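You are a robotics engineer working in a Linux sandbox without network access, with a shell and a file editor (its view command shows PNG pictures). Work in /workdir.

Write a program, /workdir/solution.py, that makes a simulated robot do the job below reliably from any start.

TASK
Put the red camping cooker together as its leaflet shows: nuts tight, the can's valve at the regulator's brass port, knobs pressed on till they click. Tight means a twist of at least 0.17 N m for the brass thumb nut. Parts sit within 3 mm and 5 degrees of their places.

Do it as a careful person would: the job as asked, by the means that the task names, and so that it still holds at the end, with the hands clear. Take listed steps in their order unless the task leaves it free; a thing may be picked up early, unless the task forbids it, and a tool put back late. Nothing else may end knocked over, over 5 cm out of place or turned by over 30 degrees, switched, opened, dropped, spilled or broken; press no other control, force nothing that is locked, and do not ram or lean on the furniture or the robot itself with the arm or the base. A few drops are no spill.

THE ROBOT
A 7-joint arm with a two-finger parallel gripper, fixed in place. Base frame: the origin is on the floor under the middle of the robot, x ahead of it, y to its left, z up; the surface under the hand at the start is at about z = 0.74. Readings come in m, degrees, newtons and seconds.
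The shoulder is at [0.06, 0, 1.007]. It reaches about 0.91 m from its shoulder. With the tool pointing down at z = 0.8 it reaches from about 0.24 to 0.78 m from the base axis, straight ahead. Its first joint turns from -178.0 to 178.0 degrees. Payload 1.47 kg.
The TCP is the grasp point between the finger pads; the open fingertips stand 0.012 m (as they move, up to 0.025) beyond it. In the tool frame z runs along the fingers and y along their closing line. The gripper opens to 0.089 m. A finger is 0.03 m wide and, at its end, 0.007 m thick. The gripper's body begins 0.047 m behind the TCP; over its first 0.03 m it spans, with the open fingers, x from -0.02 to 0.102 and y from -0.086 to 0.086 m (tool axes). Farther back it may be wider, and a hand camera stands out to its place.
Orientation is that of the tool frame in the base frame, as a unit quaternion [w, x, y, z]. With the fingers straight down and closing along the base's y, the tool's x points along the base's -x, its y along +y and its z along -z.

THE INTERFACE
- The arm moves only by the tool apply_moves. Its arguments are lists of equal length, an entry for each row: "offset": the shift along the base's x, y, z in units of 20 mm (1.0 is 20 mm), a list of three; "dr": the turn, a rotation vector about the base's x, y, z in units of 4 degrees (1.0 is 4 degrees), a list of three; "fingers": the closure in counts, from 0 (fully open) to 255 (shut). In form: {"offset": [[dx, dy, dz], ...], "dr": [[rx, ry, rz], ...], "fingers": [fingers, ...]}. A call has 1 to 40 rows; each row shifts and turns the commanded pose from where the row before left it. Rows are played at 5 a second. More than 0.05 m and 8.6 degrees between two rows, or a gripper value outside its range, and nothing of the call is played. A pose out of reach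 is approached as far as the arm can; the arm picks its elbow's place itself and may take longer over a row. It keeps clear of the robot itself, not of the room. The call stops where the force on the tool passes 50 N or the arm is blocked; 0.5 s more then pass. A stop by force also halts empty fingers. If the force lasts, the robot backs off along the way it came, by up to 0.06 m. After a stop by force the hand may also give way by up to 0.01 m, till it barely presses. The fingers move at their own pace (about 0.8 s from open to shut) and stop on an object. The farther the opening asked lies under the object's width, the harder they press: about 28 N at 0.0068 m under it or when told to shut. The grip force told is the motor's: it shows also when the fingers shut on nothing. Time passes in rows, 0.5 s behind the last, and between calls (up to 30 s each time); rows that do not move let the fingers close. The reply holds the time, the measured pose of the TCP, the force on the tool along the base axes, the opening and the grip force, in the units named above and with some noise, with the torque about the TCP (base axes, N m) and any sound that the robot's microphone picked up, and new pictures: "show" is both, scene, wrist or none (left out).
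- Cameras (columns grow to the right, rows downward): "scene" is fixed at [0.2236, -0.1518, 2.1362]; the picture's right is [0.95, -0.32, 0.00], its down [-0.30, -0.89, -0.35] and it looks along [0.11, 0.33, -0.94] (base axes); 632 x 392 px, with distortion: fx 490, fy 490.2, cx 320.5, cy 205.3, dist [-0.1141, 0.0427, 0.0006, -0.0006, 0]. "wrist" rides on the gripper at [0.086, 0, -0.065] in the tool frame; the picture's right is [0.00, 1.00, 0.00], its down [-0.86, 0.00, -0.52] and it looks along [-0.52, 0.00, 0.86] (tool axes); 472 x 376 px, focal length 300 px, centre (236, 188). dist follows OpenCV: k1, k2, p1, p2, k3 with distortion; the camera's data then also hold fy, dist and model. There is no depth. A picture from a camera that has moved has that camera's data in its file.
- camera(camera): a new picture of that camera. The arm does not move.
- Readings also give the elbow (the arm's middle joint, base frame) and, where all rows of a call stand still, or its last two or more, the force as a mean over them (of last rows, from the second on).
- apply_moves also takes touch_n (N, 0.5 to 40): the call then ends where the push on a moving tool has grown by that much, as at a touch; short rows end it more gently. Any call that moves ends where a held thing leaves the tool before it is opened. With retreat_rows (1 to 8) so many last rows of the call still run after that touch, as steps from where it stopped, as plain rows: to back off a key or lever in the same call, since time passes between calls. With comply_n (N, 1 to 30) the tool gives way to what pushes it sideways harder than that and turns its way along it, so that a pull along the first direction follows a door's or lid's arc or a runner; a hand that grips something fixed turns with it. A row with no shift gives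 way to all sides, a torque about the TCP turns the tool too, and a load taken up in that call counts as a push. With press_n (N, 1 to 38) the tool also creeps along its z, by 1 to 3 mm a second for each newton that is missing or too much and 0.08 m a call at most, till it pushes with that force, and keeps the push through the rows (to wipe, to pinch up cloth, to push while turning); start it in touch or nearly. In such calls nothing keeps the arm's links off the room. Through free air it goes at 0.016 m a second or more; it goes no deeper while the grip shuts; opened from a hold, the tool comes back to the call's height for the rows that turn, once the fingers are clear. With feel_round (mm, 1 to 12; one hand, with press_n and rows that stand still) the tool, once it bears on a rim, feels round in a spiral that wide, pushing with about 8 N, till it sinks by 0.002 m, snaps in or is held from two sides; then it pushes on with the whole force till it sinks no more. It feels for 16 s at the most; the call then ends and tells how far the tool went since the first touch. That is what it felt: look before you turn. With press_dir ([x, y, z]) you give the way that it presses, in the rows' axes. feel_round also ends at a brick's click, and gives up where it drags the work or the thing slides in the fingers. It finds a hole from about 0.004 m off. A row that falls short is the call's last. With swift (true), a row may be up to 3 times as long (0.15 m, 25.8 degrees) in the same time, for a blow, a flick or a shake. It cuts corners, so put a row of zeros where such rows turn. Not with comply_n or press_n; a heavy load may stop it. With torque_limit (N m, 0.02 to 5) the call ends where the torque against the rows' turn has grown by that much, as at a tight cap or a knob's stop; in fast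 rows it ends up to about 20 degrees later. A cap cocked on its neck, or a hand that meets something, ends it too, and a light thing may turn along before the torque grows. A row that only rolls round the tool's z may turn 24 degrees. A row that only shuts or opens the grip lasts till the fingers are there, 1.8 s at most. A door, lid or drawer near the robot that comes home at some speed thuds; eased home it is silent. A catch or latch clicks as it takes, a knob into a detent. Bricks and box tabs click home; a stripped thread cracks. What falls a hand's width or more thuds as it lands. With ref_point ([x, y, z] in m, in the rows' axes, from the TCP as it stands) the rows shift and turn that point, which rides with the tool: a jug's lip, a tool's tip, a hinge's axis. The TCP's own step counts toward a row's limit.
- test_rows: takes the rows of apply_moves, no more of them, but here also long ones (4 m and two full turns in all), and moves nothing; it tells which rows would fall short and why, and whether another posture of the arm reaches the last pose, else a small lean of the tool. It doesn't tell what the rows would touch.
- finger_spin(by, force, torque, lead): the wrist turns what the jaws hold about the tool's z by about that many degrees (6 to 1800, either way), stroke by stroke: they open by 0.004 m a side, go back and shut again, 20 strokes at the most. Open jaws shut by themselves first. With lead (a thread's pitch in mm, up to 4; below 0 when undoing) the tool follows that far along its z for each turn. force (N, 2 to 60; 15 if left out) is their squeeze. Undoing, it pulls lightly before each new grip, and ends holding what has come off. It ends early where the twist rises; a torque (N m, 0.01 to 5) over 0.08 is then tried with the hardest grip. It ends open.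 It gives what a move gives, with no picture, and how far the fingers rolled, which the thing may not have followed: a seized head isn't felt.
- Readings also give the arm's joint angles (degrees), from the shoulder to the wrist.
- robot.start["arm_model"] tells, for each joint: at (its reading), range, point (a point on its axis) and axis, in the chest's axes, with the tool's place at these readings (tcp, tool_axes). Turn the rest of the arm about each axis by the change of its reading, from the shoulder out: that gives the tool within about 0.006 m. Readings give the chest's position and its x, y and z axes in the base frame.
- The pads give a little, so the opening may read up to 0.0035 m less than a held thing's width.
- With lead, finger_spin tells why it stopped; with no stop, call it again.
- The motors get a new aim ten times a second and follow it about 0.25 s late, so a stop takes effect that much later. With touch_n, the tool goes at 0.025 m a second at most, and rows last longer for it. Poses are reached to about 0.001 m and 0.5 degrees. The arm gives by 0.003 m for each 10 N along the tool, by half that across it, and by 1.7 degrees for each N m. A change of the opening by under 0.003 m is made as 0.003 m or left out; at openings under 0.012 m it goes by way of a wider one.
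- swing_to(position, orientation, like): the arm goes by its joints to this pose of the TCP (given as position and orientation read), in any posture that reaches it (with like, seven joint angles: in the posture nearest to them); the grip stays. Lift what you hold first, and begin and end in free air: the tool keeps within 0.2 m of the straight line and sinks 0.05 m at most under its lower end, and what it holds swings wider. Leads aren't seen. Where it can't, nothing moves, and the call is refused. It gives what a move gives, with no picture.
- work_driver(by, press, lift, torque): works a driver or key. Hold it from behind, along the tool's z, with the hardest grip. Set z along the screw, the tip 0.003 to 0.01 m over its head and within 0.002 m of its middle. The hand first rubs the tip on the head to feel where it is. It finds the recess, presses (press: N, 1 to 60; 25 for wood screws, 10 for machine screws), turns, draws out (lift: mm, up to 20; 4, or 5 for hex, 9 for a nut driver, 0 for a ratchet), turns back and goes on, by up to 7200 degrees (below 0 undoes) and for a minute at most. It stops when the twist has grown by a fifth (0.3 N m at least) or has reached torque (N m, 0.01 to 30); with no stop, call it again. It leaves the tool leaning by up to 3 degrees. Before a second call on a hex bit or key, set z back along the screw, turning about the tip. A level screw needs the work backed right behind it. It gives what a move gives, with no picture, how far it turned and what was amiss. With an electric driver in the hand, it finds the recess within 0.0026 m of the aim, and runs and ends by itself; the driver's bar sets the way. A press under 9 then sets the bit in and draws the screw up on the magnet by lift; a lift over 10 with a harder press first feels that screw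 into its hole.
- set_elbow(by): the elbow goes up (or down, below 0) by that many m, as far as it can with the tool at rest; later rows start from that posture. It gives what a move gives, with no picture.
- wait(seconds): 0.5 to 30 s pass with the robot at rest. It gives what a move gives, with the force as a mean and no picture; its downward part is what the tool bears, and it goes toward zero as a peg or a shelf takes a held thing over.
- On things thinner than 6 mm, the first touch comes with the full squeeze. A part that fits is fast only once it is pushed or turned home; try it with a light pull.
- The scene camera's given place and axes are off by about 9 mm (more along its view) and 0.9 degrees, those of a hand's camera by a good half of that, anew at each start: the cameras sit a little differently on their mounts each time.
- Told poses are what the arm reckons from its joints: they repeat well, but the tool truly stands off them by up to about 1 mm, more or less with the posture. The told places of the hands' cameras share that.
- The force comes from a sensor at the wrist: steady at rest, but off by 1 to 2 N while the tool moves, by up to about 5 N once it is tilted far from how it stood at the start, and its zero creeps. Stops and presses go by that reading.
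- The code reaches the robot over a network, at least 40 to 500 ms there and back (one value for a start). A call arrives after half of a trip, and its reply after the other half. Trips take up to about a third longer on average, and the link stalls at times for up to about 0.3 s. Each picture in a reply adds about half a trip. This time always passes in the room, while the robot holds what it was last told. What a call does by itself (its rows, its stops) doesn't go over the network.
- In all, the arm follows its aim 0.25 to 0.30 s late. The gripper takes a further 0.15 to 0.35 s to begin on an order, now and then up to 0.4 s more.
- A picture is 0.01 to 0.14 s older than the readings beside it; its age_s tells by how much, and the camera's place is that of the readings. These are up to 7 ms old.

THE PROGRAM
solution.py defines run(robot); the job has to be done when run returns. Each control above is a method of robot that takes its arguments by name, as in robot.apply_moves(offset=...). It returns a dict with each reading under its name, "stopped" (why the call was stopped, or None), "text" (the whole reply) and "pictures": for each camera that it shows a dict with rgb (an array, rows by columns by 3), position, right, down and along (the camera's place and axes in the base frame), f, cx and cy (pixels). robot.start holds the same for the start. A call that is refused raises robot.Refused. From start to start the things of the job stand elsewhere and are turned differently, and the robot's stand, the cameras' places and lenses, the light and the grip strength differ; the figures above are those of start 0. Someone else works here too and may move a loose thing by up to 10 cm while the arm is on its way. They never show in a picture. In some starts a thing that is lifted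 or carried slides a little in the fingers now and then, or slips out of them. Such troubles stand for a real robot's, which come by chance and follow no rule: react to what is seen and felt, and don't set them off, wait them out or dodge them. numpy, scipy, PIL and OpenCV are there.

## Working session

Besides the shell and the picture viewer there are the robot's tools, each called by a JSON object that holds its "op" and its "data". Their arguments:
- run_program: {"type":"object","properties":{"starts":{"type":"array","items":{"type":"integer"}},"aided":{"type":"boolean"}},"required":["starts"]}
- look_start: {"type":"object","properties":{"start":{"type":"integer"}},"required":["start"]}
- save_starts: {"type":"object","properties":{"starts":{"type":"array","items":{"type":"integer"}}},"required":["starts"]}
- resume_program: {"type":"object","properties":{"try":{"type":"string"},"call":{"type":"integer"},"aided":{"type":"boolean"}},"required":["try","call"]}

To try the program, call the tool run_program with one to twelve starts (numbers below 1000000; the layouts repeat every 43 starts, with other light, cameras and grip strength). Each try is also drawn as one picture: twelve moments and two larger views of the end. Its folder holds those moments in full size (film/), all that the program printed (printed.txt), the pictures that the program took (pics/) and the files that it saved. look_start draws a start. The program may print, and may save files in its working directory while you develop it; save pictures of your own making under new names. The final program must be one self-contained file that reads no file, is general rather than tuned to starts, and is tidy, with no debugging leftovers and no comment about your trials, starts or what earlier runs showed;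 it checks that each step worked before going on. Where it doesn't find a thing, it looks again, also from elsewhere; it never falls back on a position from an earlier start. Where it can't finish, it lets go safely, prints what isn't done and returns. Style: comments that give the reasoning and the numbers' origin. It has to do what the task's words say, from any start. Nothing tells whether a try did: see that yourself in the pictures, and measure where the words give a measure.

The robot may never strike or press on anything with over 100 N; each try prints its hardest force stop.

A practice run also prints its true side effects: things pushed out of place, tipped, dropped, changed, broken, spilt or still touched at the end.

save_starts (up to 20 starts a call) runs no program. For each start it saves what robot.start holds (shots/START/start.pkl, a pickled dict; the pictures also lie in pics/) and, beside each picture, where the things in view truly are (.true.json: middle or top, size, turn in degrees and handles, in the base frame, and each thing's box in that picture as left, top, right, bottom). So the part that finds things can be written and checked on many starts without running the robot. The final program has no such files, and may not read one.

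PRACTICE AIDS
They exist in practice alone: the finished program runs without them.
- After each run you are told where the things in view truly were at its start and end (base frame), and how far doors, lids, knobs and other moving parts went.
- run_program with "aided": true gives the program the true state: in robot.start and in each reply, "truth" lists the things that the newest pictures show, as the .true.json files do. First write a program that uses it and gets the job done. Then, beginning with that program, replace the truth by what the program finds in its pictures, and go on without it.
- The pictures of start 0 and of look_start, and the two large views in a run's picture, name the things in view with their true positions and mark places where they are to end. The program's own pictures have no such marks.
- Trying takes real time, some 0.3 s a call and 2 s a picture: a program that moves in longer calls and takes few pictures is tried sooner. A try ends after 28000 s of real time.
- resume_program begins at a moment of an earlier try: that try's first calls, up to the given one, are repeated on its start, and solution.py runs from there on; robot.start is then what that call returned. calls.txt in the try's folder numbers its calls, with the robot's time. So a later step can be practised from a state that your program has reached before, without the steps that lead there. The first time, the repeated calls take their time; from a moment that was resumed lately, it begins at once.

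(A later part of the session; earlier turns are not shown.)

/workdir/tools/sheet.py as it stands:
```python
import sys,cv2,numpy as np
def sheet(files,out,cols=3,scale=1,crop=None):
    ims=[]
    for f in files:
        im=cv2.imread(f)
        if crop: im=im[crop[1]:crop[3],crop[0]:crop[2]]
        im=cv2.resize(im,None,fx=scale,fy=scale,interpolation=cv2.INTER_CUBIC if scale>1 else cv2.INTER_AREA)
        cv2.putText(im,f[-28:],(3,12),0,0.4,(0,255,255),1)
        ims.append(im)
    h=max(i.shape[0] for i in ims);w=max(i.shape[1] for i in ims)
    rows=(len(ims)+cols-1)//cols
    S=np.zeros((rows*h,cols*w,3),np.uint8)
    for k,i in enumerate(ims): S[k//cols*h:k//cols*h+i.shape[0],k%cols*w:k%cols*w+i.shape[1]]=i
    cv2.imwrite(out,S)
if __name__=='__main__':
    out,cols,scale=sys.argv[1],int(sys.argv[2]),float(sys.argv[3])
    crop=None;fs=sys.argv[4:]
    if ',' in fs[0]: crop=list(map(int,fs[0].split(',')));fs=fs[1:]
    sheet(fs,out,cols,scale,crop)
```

View /workdir/v/a.png

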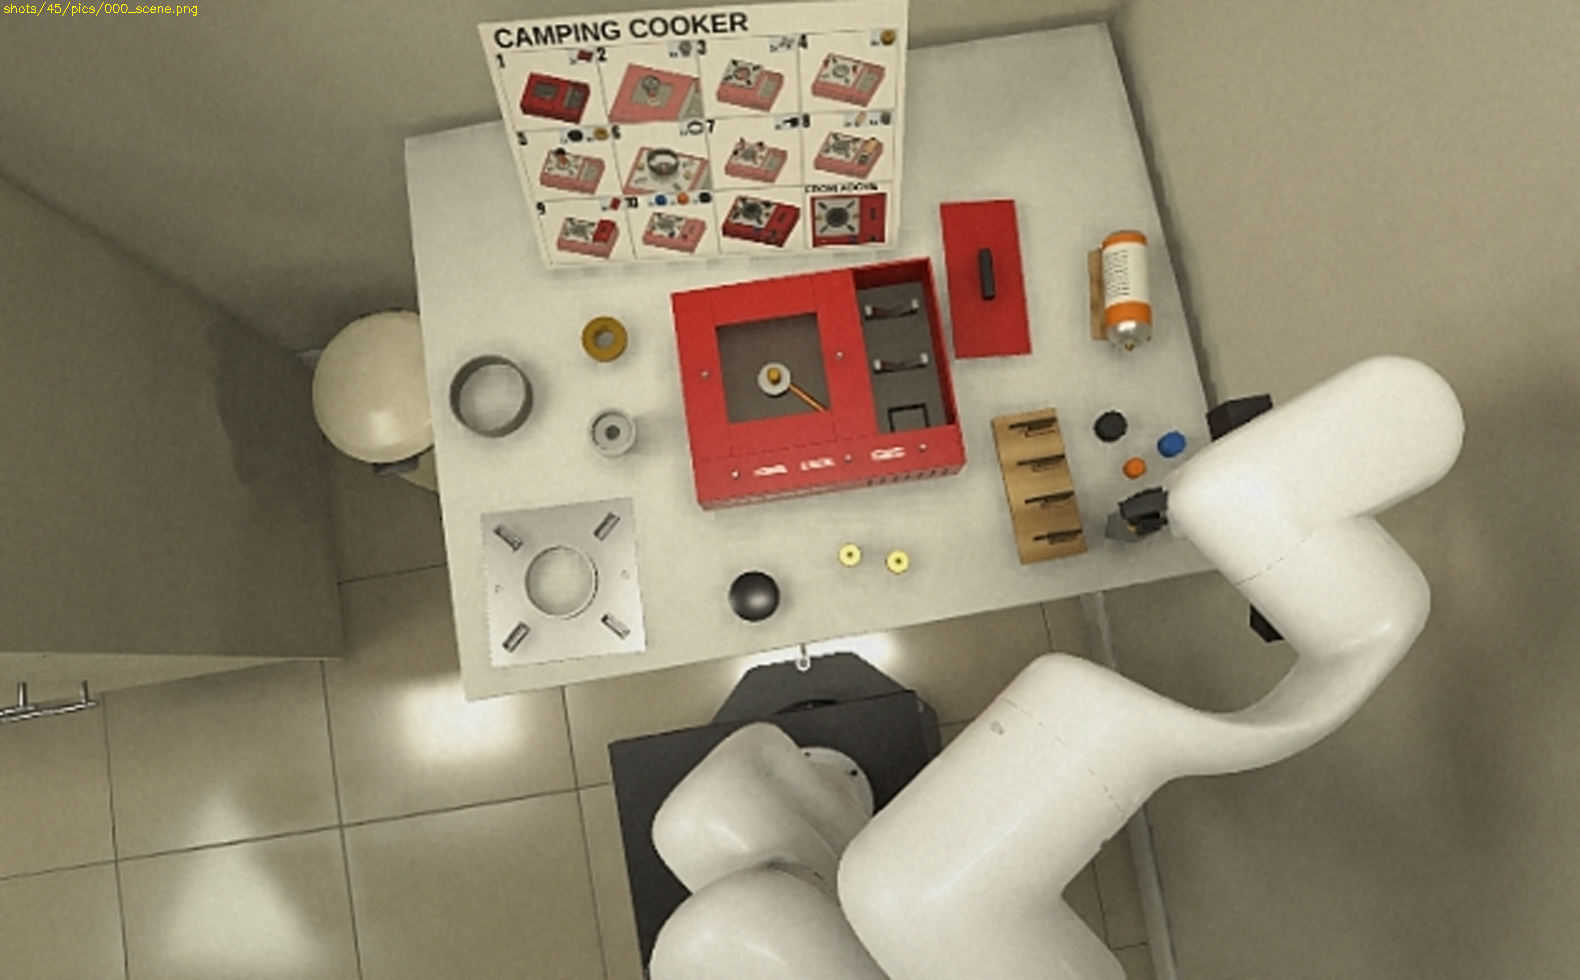

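```bash
cd /workdir; cat > tools/cam.py <<'E'
import json,numpy as np,cv2
def load(p):
    c=json.load(open(p[:-4]+'.json')); c['rgb']=cv2.imread(p)[:,:,::-1].copy(); return c
def ray(c,u,v):
    if 'dist' in c:
        K=np.array([[c['f'],0,c['cx']],[0,c.get('fy',c['f']),c['cy']],[0,0,1]])
        x,y=cv2.undistortPoints(np.array([[[u,v]]],float),K,np.array(c['dist']))[0,0]
    else: x,y=(u-c['cx'])/c['f'],(v-c['cy'])/c['f']
    return np.array(c['along'])+x*np.array(c['right'])+y*np.array(c['down'])
def onz(c,u,v,z):
    r=ray(c,u,v);p=np.array(c['position']);return p+r*(z-p[2])/r[2]
E
python3 -c "
import sys;sys.path.insert(0,'tools')
from cam import *
c=load('shots/45/pics/000_scene.png')
for p in [(550,266),(897,255),(405,139),(465,698),(1108,22)]: print(onz(c,p[0]/2.5,p[1]/2.5,.74))
for z in [.9,.95,1.0,1.05]: print(z,onz(c,479/2.5,25/2.5,z),onz(c,908/2.5,-3/2.5,z))
"
```

```text
[0.73381201 0.19020806 0.74      ]
[ 0.6755527 -0.2163908  0.74     ]
[0.93506064 0.3493214  0.74      ]
[0.25072773 0.34976347 0.74      ]
[ 0.94488194 -0.54286295  0.74      ]
0.9 [0.95298099 0.2041798  0.9       ] [ 0.90298522 -0.2584478   0.9       ]
0.95 [0.91430066 0.19226758 0.95      ] [ 0.86693569 -0.24601632  0.95      ]
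1.0 [0.87562033 0.18035536 1.        ] [ 0.83088617 -0.23358484  1.        ]
1.05 [0.83694    0.16844314 1.05      ] [ 0.79483664 -0.22115336  1.05      ]
```

```bash
cd /workdir; mkdir -p dev; cat > dev/lib0.py <<'E'
import numpy as np, cv2, os, time
from scipy.spatial.transform import Rotation as Rot

CAM_T = np.array([0.086, 0, -0.065])
def quat_R(q): return Rot.from_quat([q[1], q[2], q[3], q[0]]).as_matrix()
def R_quat(R):
    x, y, z, w = Rot.from_matrix(R).as_quat(); return [w, x, y, z]
def Rz(d): return Rot.from_euler('z', d, degrees=True).as_matrix()
def Ry(d): return Rot.from_euler('y', d, degrees=True).as_matrix()
def Rx(d): return Rot.from_euler('x', d, degrees=True).as_matrix()
DOWN = np.diag([-1., 1., -1.])
def down(yaw, pitch=0.):
    # pitch>0: fingers lean away from the camera side (camera looks flatter); -31: camera straight down
    return Rz(yaw) @ Ry(-pitch) @ DOWN

class Arm:
    def __init__(s, robot):
        s.r = robot; s.take(robot.start); s.p = s.mp.copy(); s.R = s.mR.copy(); s.f = 0
    def take(s, o):
        s.o = o; s.mp = np.array(o['position'], float); s.mR = quat_R(o['orientation']); return o
    def rows(s, p, R, step=0.04, ang=8.0):
        d = np.asarray(p) - s.p; rv = Rot.from_matrix(R @ s.R.T).as_rotvec(degrees=True)
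        n = int(max(1, np.ceil(np.linalg.norm(d) / step), np.ceil(np.linalg.norm(rv) / ang)))
        return n, (d / n / 0.02).tolist(), (rv / n / 4).tolist()
    def go(s, p=None, R=None, f=None, step=0.04, ang=8.0, hold=0, **kw):
        p = s.p if p is None else np.asarray(p, float); R = s.R if R is None else R
        if f is not None: s.f = f
        n, d, r = s.rows(p, R, step, ang)
        off = [d] * n + [[0, 0, 0]] * hold; dr = [r] * n + [[0, 0, 0]] * hold
        while off:
            k = min(40, len(off)); k2 = dict(kw)
            if len(off) > k: k2.pop('show', None)
            o = s.take(s.r.apply_moves(offset=off[:k], dr=dr[:k], fingers=[s.f] * k, **k2))
            off, dr = off[k:], dr[k:]
            if o['stopped']: break
        if o['stopped']:
            print('stopped', o['stopped']); s.p, s.R = s.mp.copy(), s.mR.copy()
        else: s.p, s.R = p.copy(), R
        return o
    def look(s, target, dist, yaw, pitch, **kw):
        R = down(yaw, pitch); along = R @ np.array([-0.5167, 0, 0.8562])
        p = np.asarray(target) - along * dist - R @ CAM_T
        return s.go(p, R, hold=2, show='wrist', **kw)
E
cat > dev/e1.py <<'E'
def run(robot):
    print(os.getcwd(), [a for a in dir(robot) if not a.startswith('_')])
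    a = Arm(robot)
    a.go([0.45,-0.02,1.08], down(0))
    b0=np.array([0.705,-0.013,0.74]); up=np.array([0.117,-0.015,0.30]); left=np.array([0.058,0.407,0])
    o=a.look(b0+up*0.5, 0.36, -8, 30); print(o['text'])
    for v,pit,d in [(0.72,35,0.165),(0.43,30,0.165),(0.15,10,0.18)]:
        us=[0.36,0.12,-0.12,-0.36]
        for u in us:
            o=a.look(b0+up*v+left*u, d, -8, pit); print(o['position'], a.p, o['joint angles'])
    print(o.keys())
    a.go([0.45,-0.02,1.08], down(0))
E
cat dev/lib0.py dev/e1.py > solution.py
```

```text
(no output)
```

{"op": "run_program", "data": {"starts": [45], "aided": true}}

```text
start 45: the program ran to its end; ended at 31 s after 15 calls; force stops 0; side effects: none; picture: runs/005_start45/film.png
truly, at the start (base frame, m): red camping cooker middle [0.514, -0.08, 0.784], turned -92.0 degrees; burner body middle [0.499, 0.151, 0.767], turned -80.0 degrees; brass flame ring middle [0.62, 0.151, 0.749], turned -116.0 degrees; black burner top middle [0.296, 0.028, 0.748], turned -81.0 degrees; steel drip plate middle [0.35, 0.24, 0.748], turned -93.0 degrees; wind guard ring middle [0.575, 0.29, 0.754], turned 119.0 degrees; black pan arm middle [0.301, -0.308, 0.774], turned -90.0 degrees; black pan arm middle [0.343, -0.308, 0.774], turned -90.0 degrees; black pan arm middle [0.385, -0.307, 0.774], turned -90.0 degrees; black pan arm middle [0.427, -0.307, 0.774], turned -90.0 degrees; gas regulator middle [0.301, -0.396, 0.767], turned -111.0 degrees; slim butane can middle [0.563, -0.454, 0.771], turned -101.0 degrees; red bay cover middle [0.618, -0.3, 0.753], turned -96.0 degrees; brass thumb nut middle [0.322, -0.084, 0.751], turned 5.0 degrees; brass thumb nut middle [0.306, -0.135, 0.751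], turned 73.0 degrees; black gas knob middle [0.417, -0.407, 0.75], turned -88.0 degrees
truly, at the end (base frame, m): red camping cooker middle [0.514, -0.08, 0.784], turned -92.0 degrees; burner body middle [0.499, 0.151, 0.767], turned -80.0 degrees; brass flame ring middle [0.62, 0.151, 0.749], turned -116.0 degrees; black burner top middle [0.296, 0.028, 0.748], turned -81.0 degrees; steel drip plate middle [0.35, 0.24, 0.748], turned -93.0 degrees; wind guard ring middle [0.575, 0.29, 0.754], turned 119.0 degrees; black pan arm middle [0.301, -0.308, 0.774], turned -90.0 degrees; black pan arm middle [0.343, -0.308, 0.774], turned -90.0 degrees; black pan arm middle [0.385, -0.307, 0.774], turned -90.0 degrees; black pan arm middle [0.427, -0.307, 0.774], turned -90.0 degrees; gas regulator middle [0.301, -0.396, 0.767], turned -111.0 degrees; slim butane can middle [0.563, -0.454, 0.771], turned -101.0 degrees; red bay cover middle [0.618, -0.3, 0.753], turned -96.0 degrees; brass thumb nut middle [0.322, -0.084, 0.751], turned 5.0 degrees; brass thumb nut middle [0.306, -0.135, 0.751], turned 73.0 degrees; black gas knob middle [0.417, -0.407, 0.75], turned -88.0 degrees
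/workdir/runs/005_start45 ['Refused', 'start']
t: 4.7
position: [0.5563, 0.0088, 1.0511]
orientation: [0.258, 0.068, 0.964, -0.018]
wrist_force: [-0.5, 0.0, 0.3]
mean force: [0.34, -0.21, 0.37]
wrist_torque: [-0.01, -0.05, 0.01]
finger_gap: 0.0888
grip_force: 0.1
joint angles: [-46.9, -24.3, 44.9, 131.1, 21.4, 37.7, 174.3]
elbow: [0.028, 0.0881, 1.2891]
joints allow a turn about the tool's z of: [30.0, -360.0]
chest position: [0.0002, 0.0001, 1.0071]
chest axes: [[1.0, 0.0, 0.0], [0.0, 1.0, 0.0], [0.0, 0.0, 1.0]]
[0.7668, 0.1287, 1.0189] [0.76740128 0.12872372 1.01890621] [-119.2, -48.2, 110.0, 84.3, 48.4, 44.4, 174.9]
[0.7526, 0.031, 1.0186] [0.75348128 0.03104372 1.01890621] [-122.7, -41.6, 110.2, 93.1, 50.3, 40.4, 162.9]
[0.7391, -0.0672, 1.0192] [ 0.73956128 -0.06663628  1.01890621] [-130.9, -36.8, 111.8, 96.4, 52.8, 39.6, 151.0]
[0.7252, -0.1651, 1.0192] [ 0.72564128 -0.16431628  1.01890621] [-143.2, -34.9, 115.2, 95.1, 56.0, 42.0, 139.8]
[0.7384, 0.1321, 0.9355] [0.73906312 0.13228784 0.93542661] [-116.6, -49.6, 113.9, 93.4, 51.9, 39.7, 172.4]
[0.7248, 0.034, 0.9362] [0.72514312 0.03460784 0.93542661] [-121.8, -42.8, 114.7, 101.3, 54.1, 35.9, 159.6]
[0.7109, -0.0633, 0.9358] [ 0.71122312 -0.06307216  0.93542661] [-130.7, -38.3, 116.3, 104.6, 56.9, 35.2, 146.8]
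[0.6974, -0.1612, 0.9359] [ 0.69730312 -0.16075216  0.93542661] [-143.1, -36.8, 118.9, 103.2, 60.1, 37.8, 135.0]
[0.7218, 0.1339, 0.8716] [0.72127335 0.13438391 0.87154555] [-129.0, -56.5, 118.6, 78.0, 50.6, 64.0, 175.3]
[0.7081, 0.0356, 0.8713] [0.70735335 0.03670391 0.87154555] [-131.9, -53.2, 116.0, 87.1, 52.6, 61.7, 163.5]
[0.6939, -0.0619, 0.8714] [ 0.69343335 -0.06097609  0.87154555] [-139.1, -51.0, 115.7, 90.9, 53.3, 60.7, 153.0]
[0.6801, -0.1597, 0.8719] [ 0.67951335 -0.15865609  0.87154555] [-149.9, -50.3, 117.5, 89.8, 53.3, 61.2, 143.9]
dict_keys(['stopped', 'text', 't', 'position', 'orientation', 'wrist_force', 'mean force', 'wrist_torque', 'finger_gap', 'grip_force', 'joint angles', 'elbow', "joints allow a turn about the tool's z of", 'chest position', 'chest axes', 'truth', 'pictures'])
```

```bash
cd /workdir; ls runs/005_start45 runs/005_start45/pics | head -60; P=runs/005_start45/pics; F=($(ls $P/*wrist.png)); echo ${F[@]}; python3 tools/sheet.py v/a.png 2 2.4 70,20,400,330 ${F[@]:2:4};  python3 tools/sheet.py v/b.png 2 2.4 70,20,400,330 ${F[@]:6:4};  python3 tools/sheet.py v/c.png 2 2.4 70,20,400,330 ${F[@]:10:4}
```

```text
runs/005_start45:
calls.txt
film
film.png
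pics
printed.txt
solution.py

runs/005_start45/pics:
000_scene.json
000_scene.png
000_wrist.json
000_wrist.png
002_wrist.json
002_wrist.png
003_wrist.json
003_wrist.png
005_wrist.json
005_wrist.png
006_wrist.json
006_wrist.png
007_wrist.json
007_wrist.png
009_wrist.json
009_wrist.png
010_wrist.json
010_wrist.png
011_wrist.json
011_wrist.png
013_wrist.json
013_wrist.png
014_wrist.json
014_wrist.png
015_wrist.json
015_wrist.png
017_wrist.json
017_wrist.png
018_wrist.json
018_wrist.png
runs/005_start45/pics/000_wrist.png runs/005_start45/pics/002_wrist.png runs/005_start45/pics/003_wrist.png runs/005_start45/pics/005_wrist.png runs/005_start45/pics/006_wrist.png runs/005_start45/pics/007_wrist.png runs/005_start45/pics/009_wrist.png runs/005_start45/pics/010_wrist.png runs/005_start45/pics/011_wrist.png runs/005_start45/pics/013_wrist.png runs/005_start45/pics/014_wrist.png runs/005_start45/pics/015_wrist.png runs/005_start45/pics/017_wrist.png runs/005_start45/pics/018_wrist.png
```

View /workdir/v/a.png

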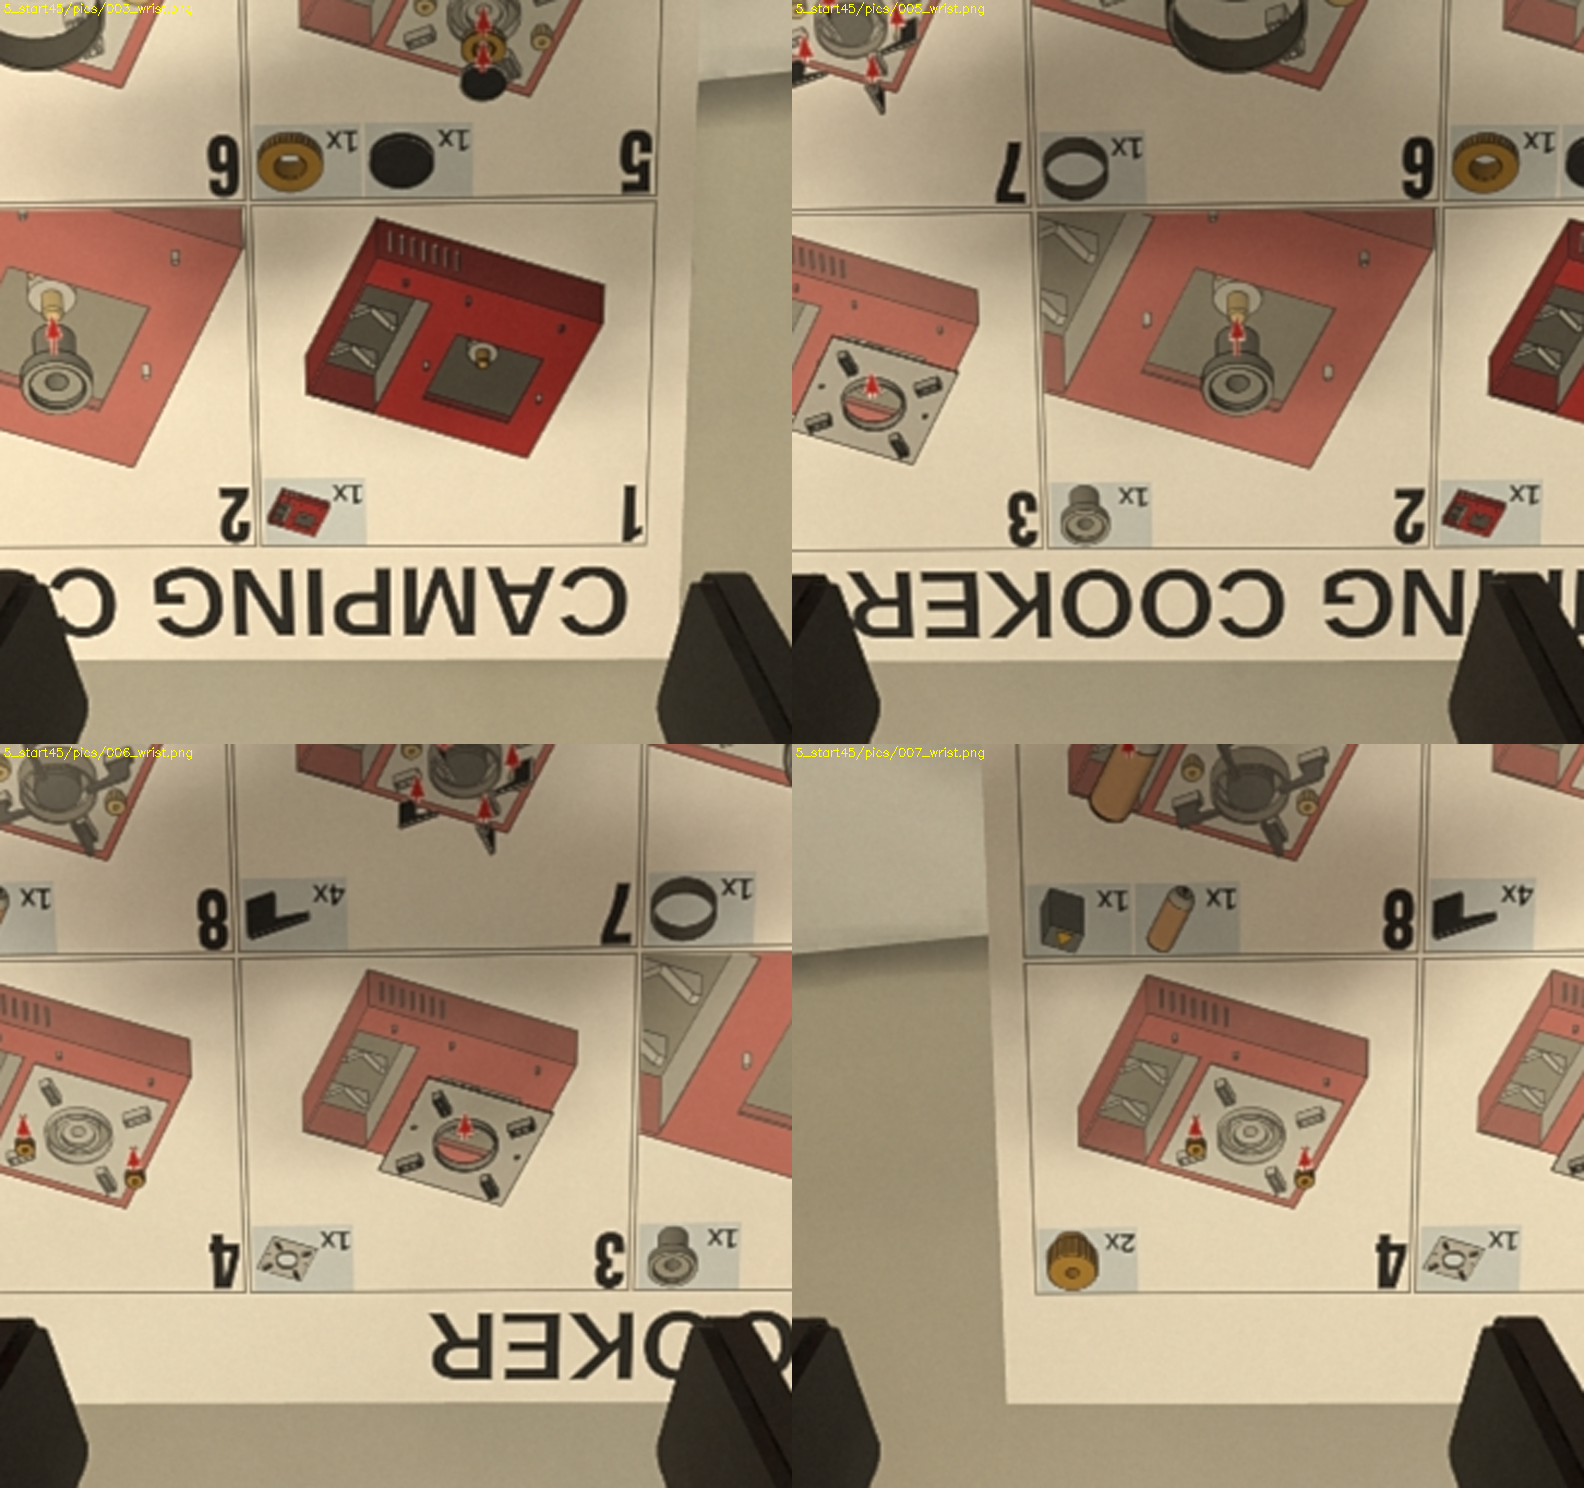

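```bash
cd /workdir; P=runs/005_start45/pics; F=($(ls $P/*wrist.png)); python3 tools/sheet.py v/b.png 2 3.6 140,80,350,270 ${F[@]:6:4};  python3 tools/sheet.py v/c.png 2 3.6 130,80,350,270 ${F[@]:10:4}; python3 -c "
import cv2
for n in 'bc':
    i=cv2.imread(f'v/{n}.png');cv2.imwrite(f'v/{n}.png',i[::-1,::-1])"
```

```text
(no output)
```

View /workdir/v/b.png

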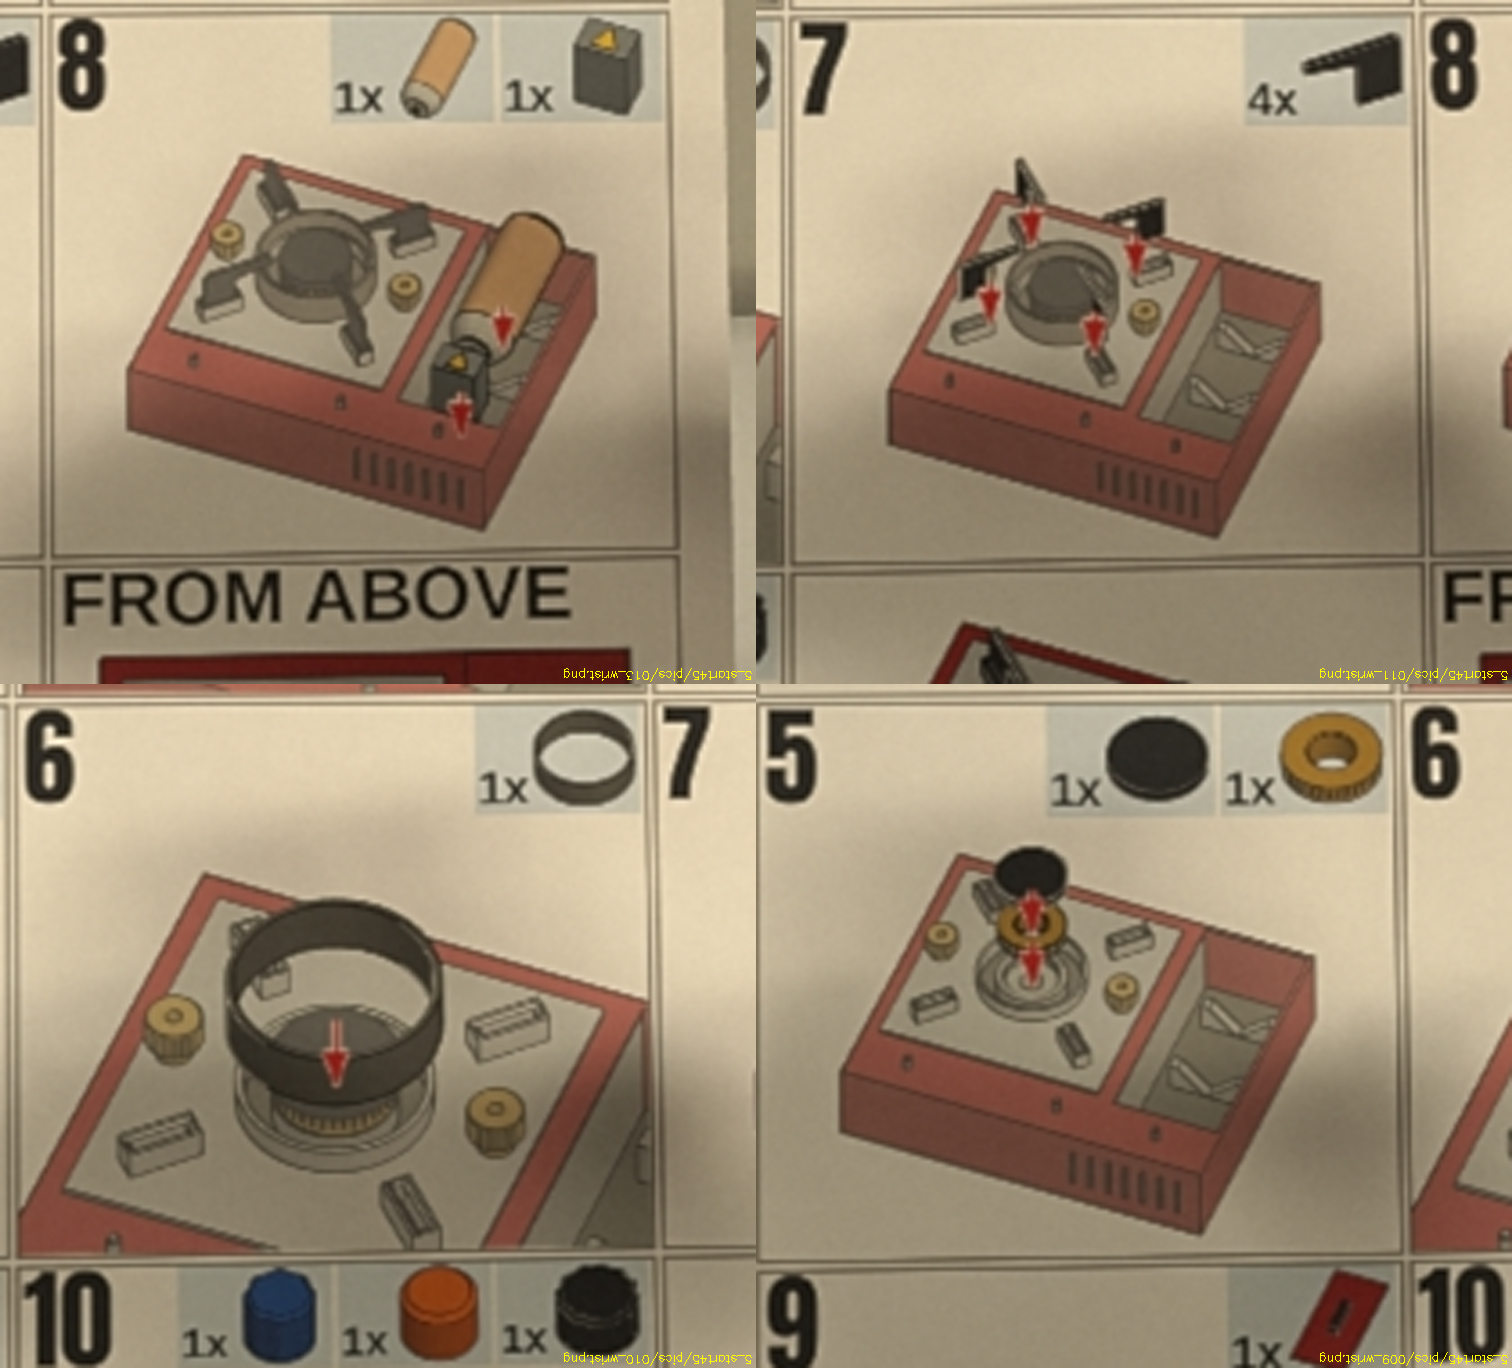

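View /workdir/v/c.png

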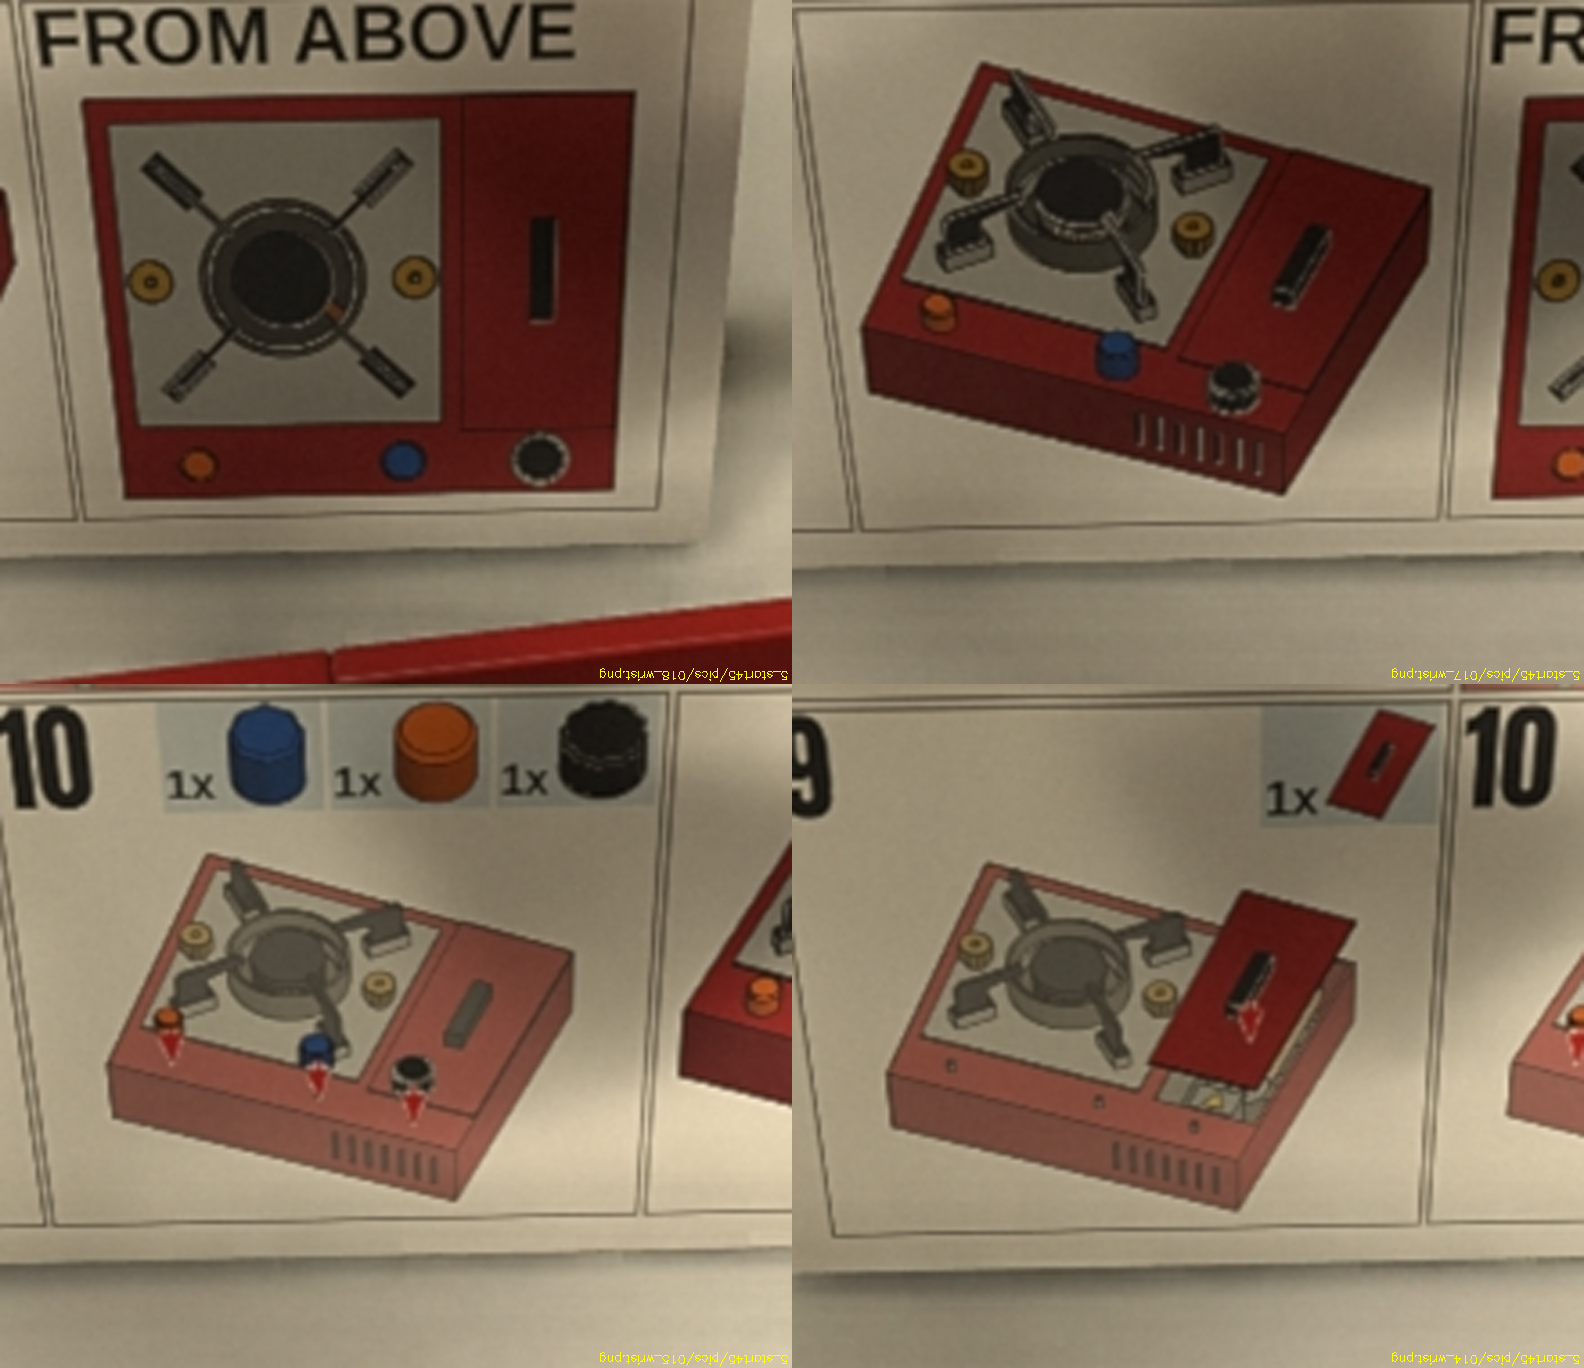

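```bash
cd /workdir
python3 - <<'E'
import pickle,numpy as np
from scipy.spatial.transform import Rotation as Rot
for s in range(8):
    st=pickle.load(open(f'shots/{s}/start.pkl','rb'))
    q=st['orientation'];R=Rot.from_quat([q[1],q[2],q[3],q[0]]).as_matrix();w=st['pictures']['wrist']
    print(np.round(R.T@(w['position']-st['position']),4),np.round(R.T@w['along'],4),np.round(R.T@w['right'],4),st['joint angles'],st['finger_gap'])
E
python3 tools/sheet.py v/a.png 4 0.8 shots/{0,1,2,3,4,5,6,7,8,9,10,11}/pics/000_wrist.png
cat > dev/lib0.py <<'E'
import numpy as np, cv2, os, time, pickle
from scipy.spatial.transform import Rotation as Rot

CAM_T = np.array([0.086, 0, -0.065])
def quat_R(q): return Rot.from_quat([q[1], q[2], q[3], q[0]]).as_matrix()
def R_quat(R):
    x, y, z, w = Rot.from_matrix(R).as_quat(); return [w, x, y, z]
def Rz(d): return Rot.from_euler('z', d, degrees=True).as_matrix()
def Ry(d): return Rot.from_euler('y', d, degrees=True).as_matrix()
def Rx(d): return Rot.from_euler('x', d, degrees=True).as_matrix()
def wrap(a, m=360.): return (a + m / 2) % m - m / 2
def azi(p): return np.degrees(np.arctan2(p[1], p[0]))
DOWN = np.diag([1., -1., -1.])
def down(yaw, pitch=0.):
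    # yaw: heading of the tool's x (camera side). pitch -31: camera straight down
    return Rz(yaw) @ Ry(pitch) @ DOWN
def yaw_of(R): return np.degrees(np.arctan2(R[0, 1], -R[1, 1]))

class Arm:
    def __init__(s, robot):
        s.r = robot; s.log = []; s.take(robot.start); s.sync(); s.f = 0
        s.yaw = s.yaw + 360 * round((s.o['joint angles'][0] - s.o['joint angles'][6] - s.yaw) / 360)
    def sync(s):
        s.p = s.mp.copy(); y = yaw_of(s.mR); s.yaw = y if not hasattr(s, 'yaw') else s.yaw + wrap(y - s.yaw)
        z = Rz(-y) @ s.mR[:, 2]; s.pitch = np.degrees(np.arctan2(-z[0], -z[2])); s.R = s.mR.copy()
    def take(s, o):
        s.o = o; s.mp = np.array(o['position'], float); s.mR = quat_R(o['orientation']); s.log.append(o); return o
    def go(s, p=None, yaw=None, pitch=None, f=None, step=0.04, ang=8.0, hold=0, **kw):
        p = s.p if p is None else np.asarray(p, float)
        yaw = s.yaw if yaw is None else azi(p) + wrap(yaw - azi(p)); pitch = s.pitch if pitch is None else pitch
        if f is not None: s.f = f
        n = int(max(1, np.ceil(np.linalg.norm(p - s.p) / step), np.ceil(np.hypot(yaw - s.yaw, pitch - s.pitch) / ang)))
        off, dr = [], []; R0 = s.R
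        for i in range(1, n + 1):
            R = down(s.yaw + (yaw - s.yaw) * i / n, s.pitch + (pitch - s.pitch) * i / n)
            off.append(((p - s.p) / n / 0.02).tolist()); dr.append((Rot.from_matrix(R @ R0.T).as_rotvec(degrees=True) / 4).tolist()); R0 = R
        off += [[0, 0, 0]] * hold; dr += [[0, 0, 0]] * hold
        while off:
            k = min(40, len(off)); k2 = dict(kw)
            if len(off) > k: k2.pop('show', None)
            o = s.take(s.r.apply_moves(offset=off[:k], dr=dr[:k], fingers=[s.f] * k, **k2))
            off, dr = off[k:], dr[k:]
            if o['stopped']: break
        s.p, s.R, s.yaw, s.pitch = p.copy(), R, yaw, pitch
        if o['stopped']:
            print('stopped', o['stopped']); s.sync()
        return o
    def look(s, target, dist, yaw, pitch, **kw):
        R = down(yaw, pitch); along = R @ np.array([-0.5167, 0, 0.8562])
        p = np.asarray(target) - along * dist - R @ CAM_T
        return s.go(p, yaw, pitch, hold=2, show='wrist', **kw)
    def save(s): pickle.dump(s.log, open('log.pkl', 'wb'))
E
cat > dev/e2.py <<'E'
def run(robot):
    a = Arm(robot)
    T = robot.start['truth']; print(T if isinstance(T,dict) else T[:2])
    def see(name, t, views):
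        for d,y,p in views:
            if abs(wrap(y-a.yaw))>100 or np.linalg.norm(np.array(t[:2])-a.p[:2])>0.15:
                a.go([a.p[0],a.p[1],max(a.p[2],0.93)])
                a.go([t[0],t[1],0.93], y, p)
            o=a.look(t,d,y,p); o['tag']=name; print(name,d,y,p,np.round((o['position']-a.p)*1000,1),o['joint angles'])
    a.go([0.45,-0.05,1.05],0,-31)
    for y in (0,90,-90):
        o=a.look([0.514,-0.08,0.81],0.33,y,-31); o['tag']='cooker'
    for y in (90,0,-90):
        o=a.look([0.514,-0.08,0.81],0.30,y,0); o['tag']='cooker'
    see('well',[0.53,-0.035,0.81],[(0.18,-90,-31),(0.18,-90,-10),(0.18,0,-10)])
    see('bay',[0.53,-0.18,0.81],[(0.2,0,-31),(0.2,0,-10),(0.2,90,-15)])
    see('panel',[0.42,-0.14,0.815],[(0.16,0,-31),(0.17,90,10)])
    see('panel',[0.42,0.0,0.815],[(0.16,0,-31),(0.17,90,10)])
    see('burner',[0.499,0.151,0.775],[(0.16,90,-31),(0.17,90,10),(0.2,90,30)])
    see('flame',[0.62,0.151,0.75],[(0.16,90,-31),(0.17,90,10),(0.18,90,30)])
    see('guard',[0.575,0.29,0.755],[(0.17,90,-31),(0.18,90,10),(0.2,90,30)])
    see('plate',[0.35,0.24,0.745],[(0.2,90,-31),(0.2,90,0),(0.22,90,25),(0.2,0,0)])
    see('socket',[0.405,0.295,0.745],[(0.14,45,-31),(0.15,135,0),(0.15,45,0)])
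    see('top',[0.296,0.028,0.75],[(0.16,90,-31),(0.17,90,10),(0.18,90,30)])
    see('nut',[0.322,-0.084,0.75],[(0.14,90,-31),(0.15,90,10),(0.17,90,30)])
    see('rack',[0.364,-0.307,0.775],[(0.19,0,-31),(0.19,0,0),(0.19,-90,0)])
    see('arm',[0.427,-0.307,0.775],[(0.17,0,20)])
    see('reg',[0.301,-0.396,0.77],[(0.16,-21,-31),(0.17,-21,15),(0.17,-111,15)])
    see('knobs',[0.39,-0.44,0.75],[(0.16,-21,-31),(0.18,-21,20)])
    see('can',[0.563,-0.454,0.77],[(0.19,-11,-31),(0.19,-101,0),(0.19,79,10),(0.22,169,0)])
    see('cover',[0.618,-0.3,0.75],[(0.21,-96,-31),(0.21,-96,20)])
    a.save()
E
cat dev/lib0.py dev/e2.py > solution.py
```

```text
[ 0.0865 -0.0008 -0.0651] [-5.167e-01  1.000e-04  8.562e-01] [8.e-04 1.e+00 4.e-04] [39.4, -5.1, 0.1, 103.9, 0.0, 81.2, -140.5] 0.0887
[ 0.0856 -0.0009 -0.0651] [-0.5171 -0.0011  0.8559] [-1.0e-04  1.0e+00  1.2e-03] [63.3, 3.6, 0.1, 96.2, 0.0, 80.2, -116.5] 0.0888
[ 0.0867  0.0005 -0.065 ] [-0.5171  0.0022  0.856 ] [ 8.0e-04  1.0e+00 -2.2e-03] [79.7, -20.4, -44.0, 113.4, -14.2, 81.9, -140.4] 0.0887
[ 0.0858 -0.0002 -0.0648] [-0.5164 -0.0015  0.8563] [-2.0e-04  1.0e+00  1.6e-03] [-44.3, -15.7, 22.4, 116.1, 6.1, 78.5, 156.2] 0.0889
[ 0.0869  0.0007 -0.065 ] [-0.5178 -0.0009  0.8555] [-1.e-03  1.e+00  5.e-04] [-70.7, 2.1, 27.4, 99.1, -1.0, 79.0, 136.9] 0.089
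[ 0.0863 -0.0006 -0.0648] [-0.5178 -0.0017  0.8555] [-4.0e-04  1.0e+00  1.9e-03] [62.8, -52.2, -47.1, 126.9, -35.5, 93.7, -153.2] 0.0888
[ 0.0867 -0.0008 -0.0653] [-5.187e-01  2.000e-04  8.550e-01] [9.e-04 1.e+00 4.e-04] [-92.4, -45.1, 49.1, 123.5, 32.4, 89.9, 126.6] 0.0888
[ 0.0859 -0.0009 -0.0652] [-5.155e-01 -1.000e-04  8.569e-01] [7.e-04 1.e+00 6.e-04] [67.9, -28.2, 2.2, 128.5, 1.1, 79.8, -110.4] 0.0889
```

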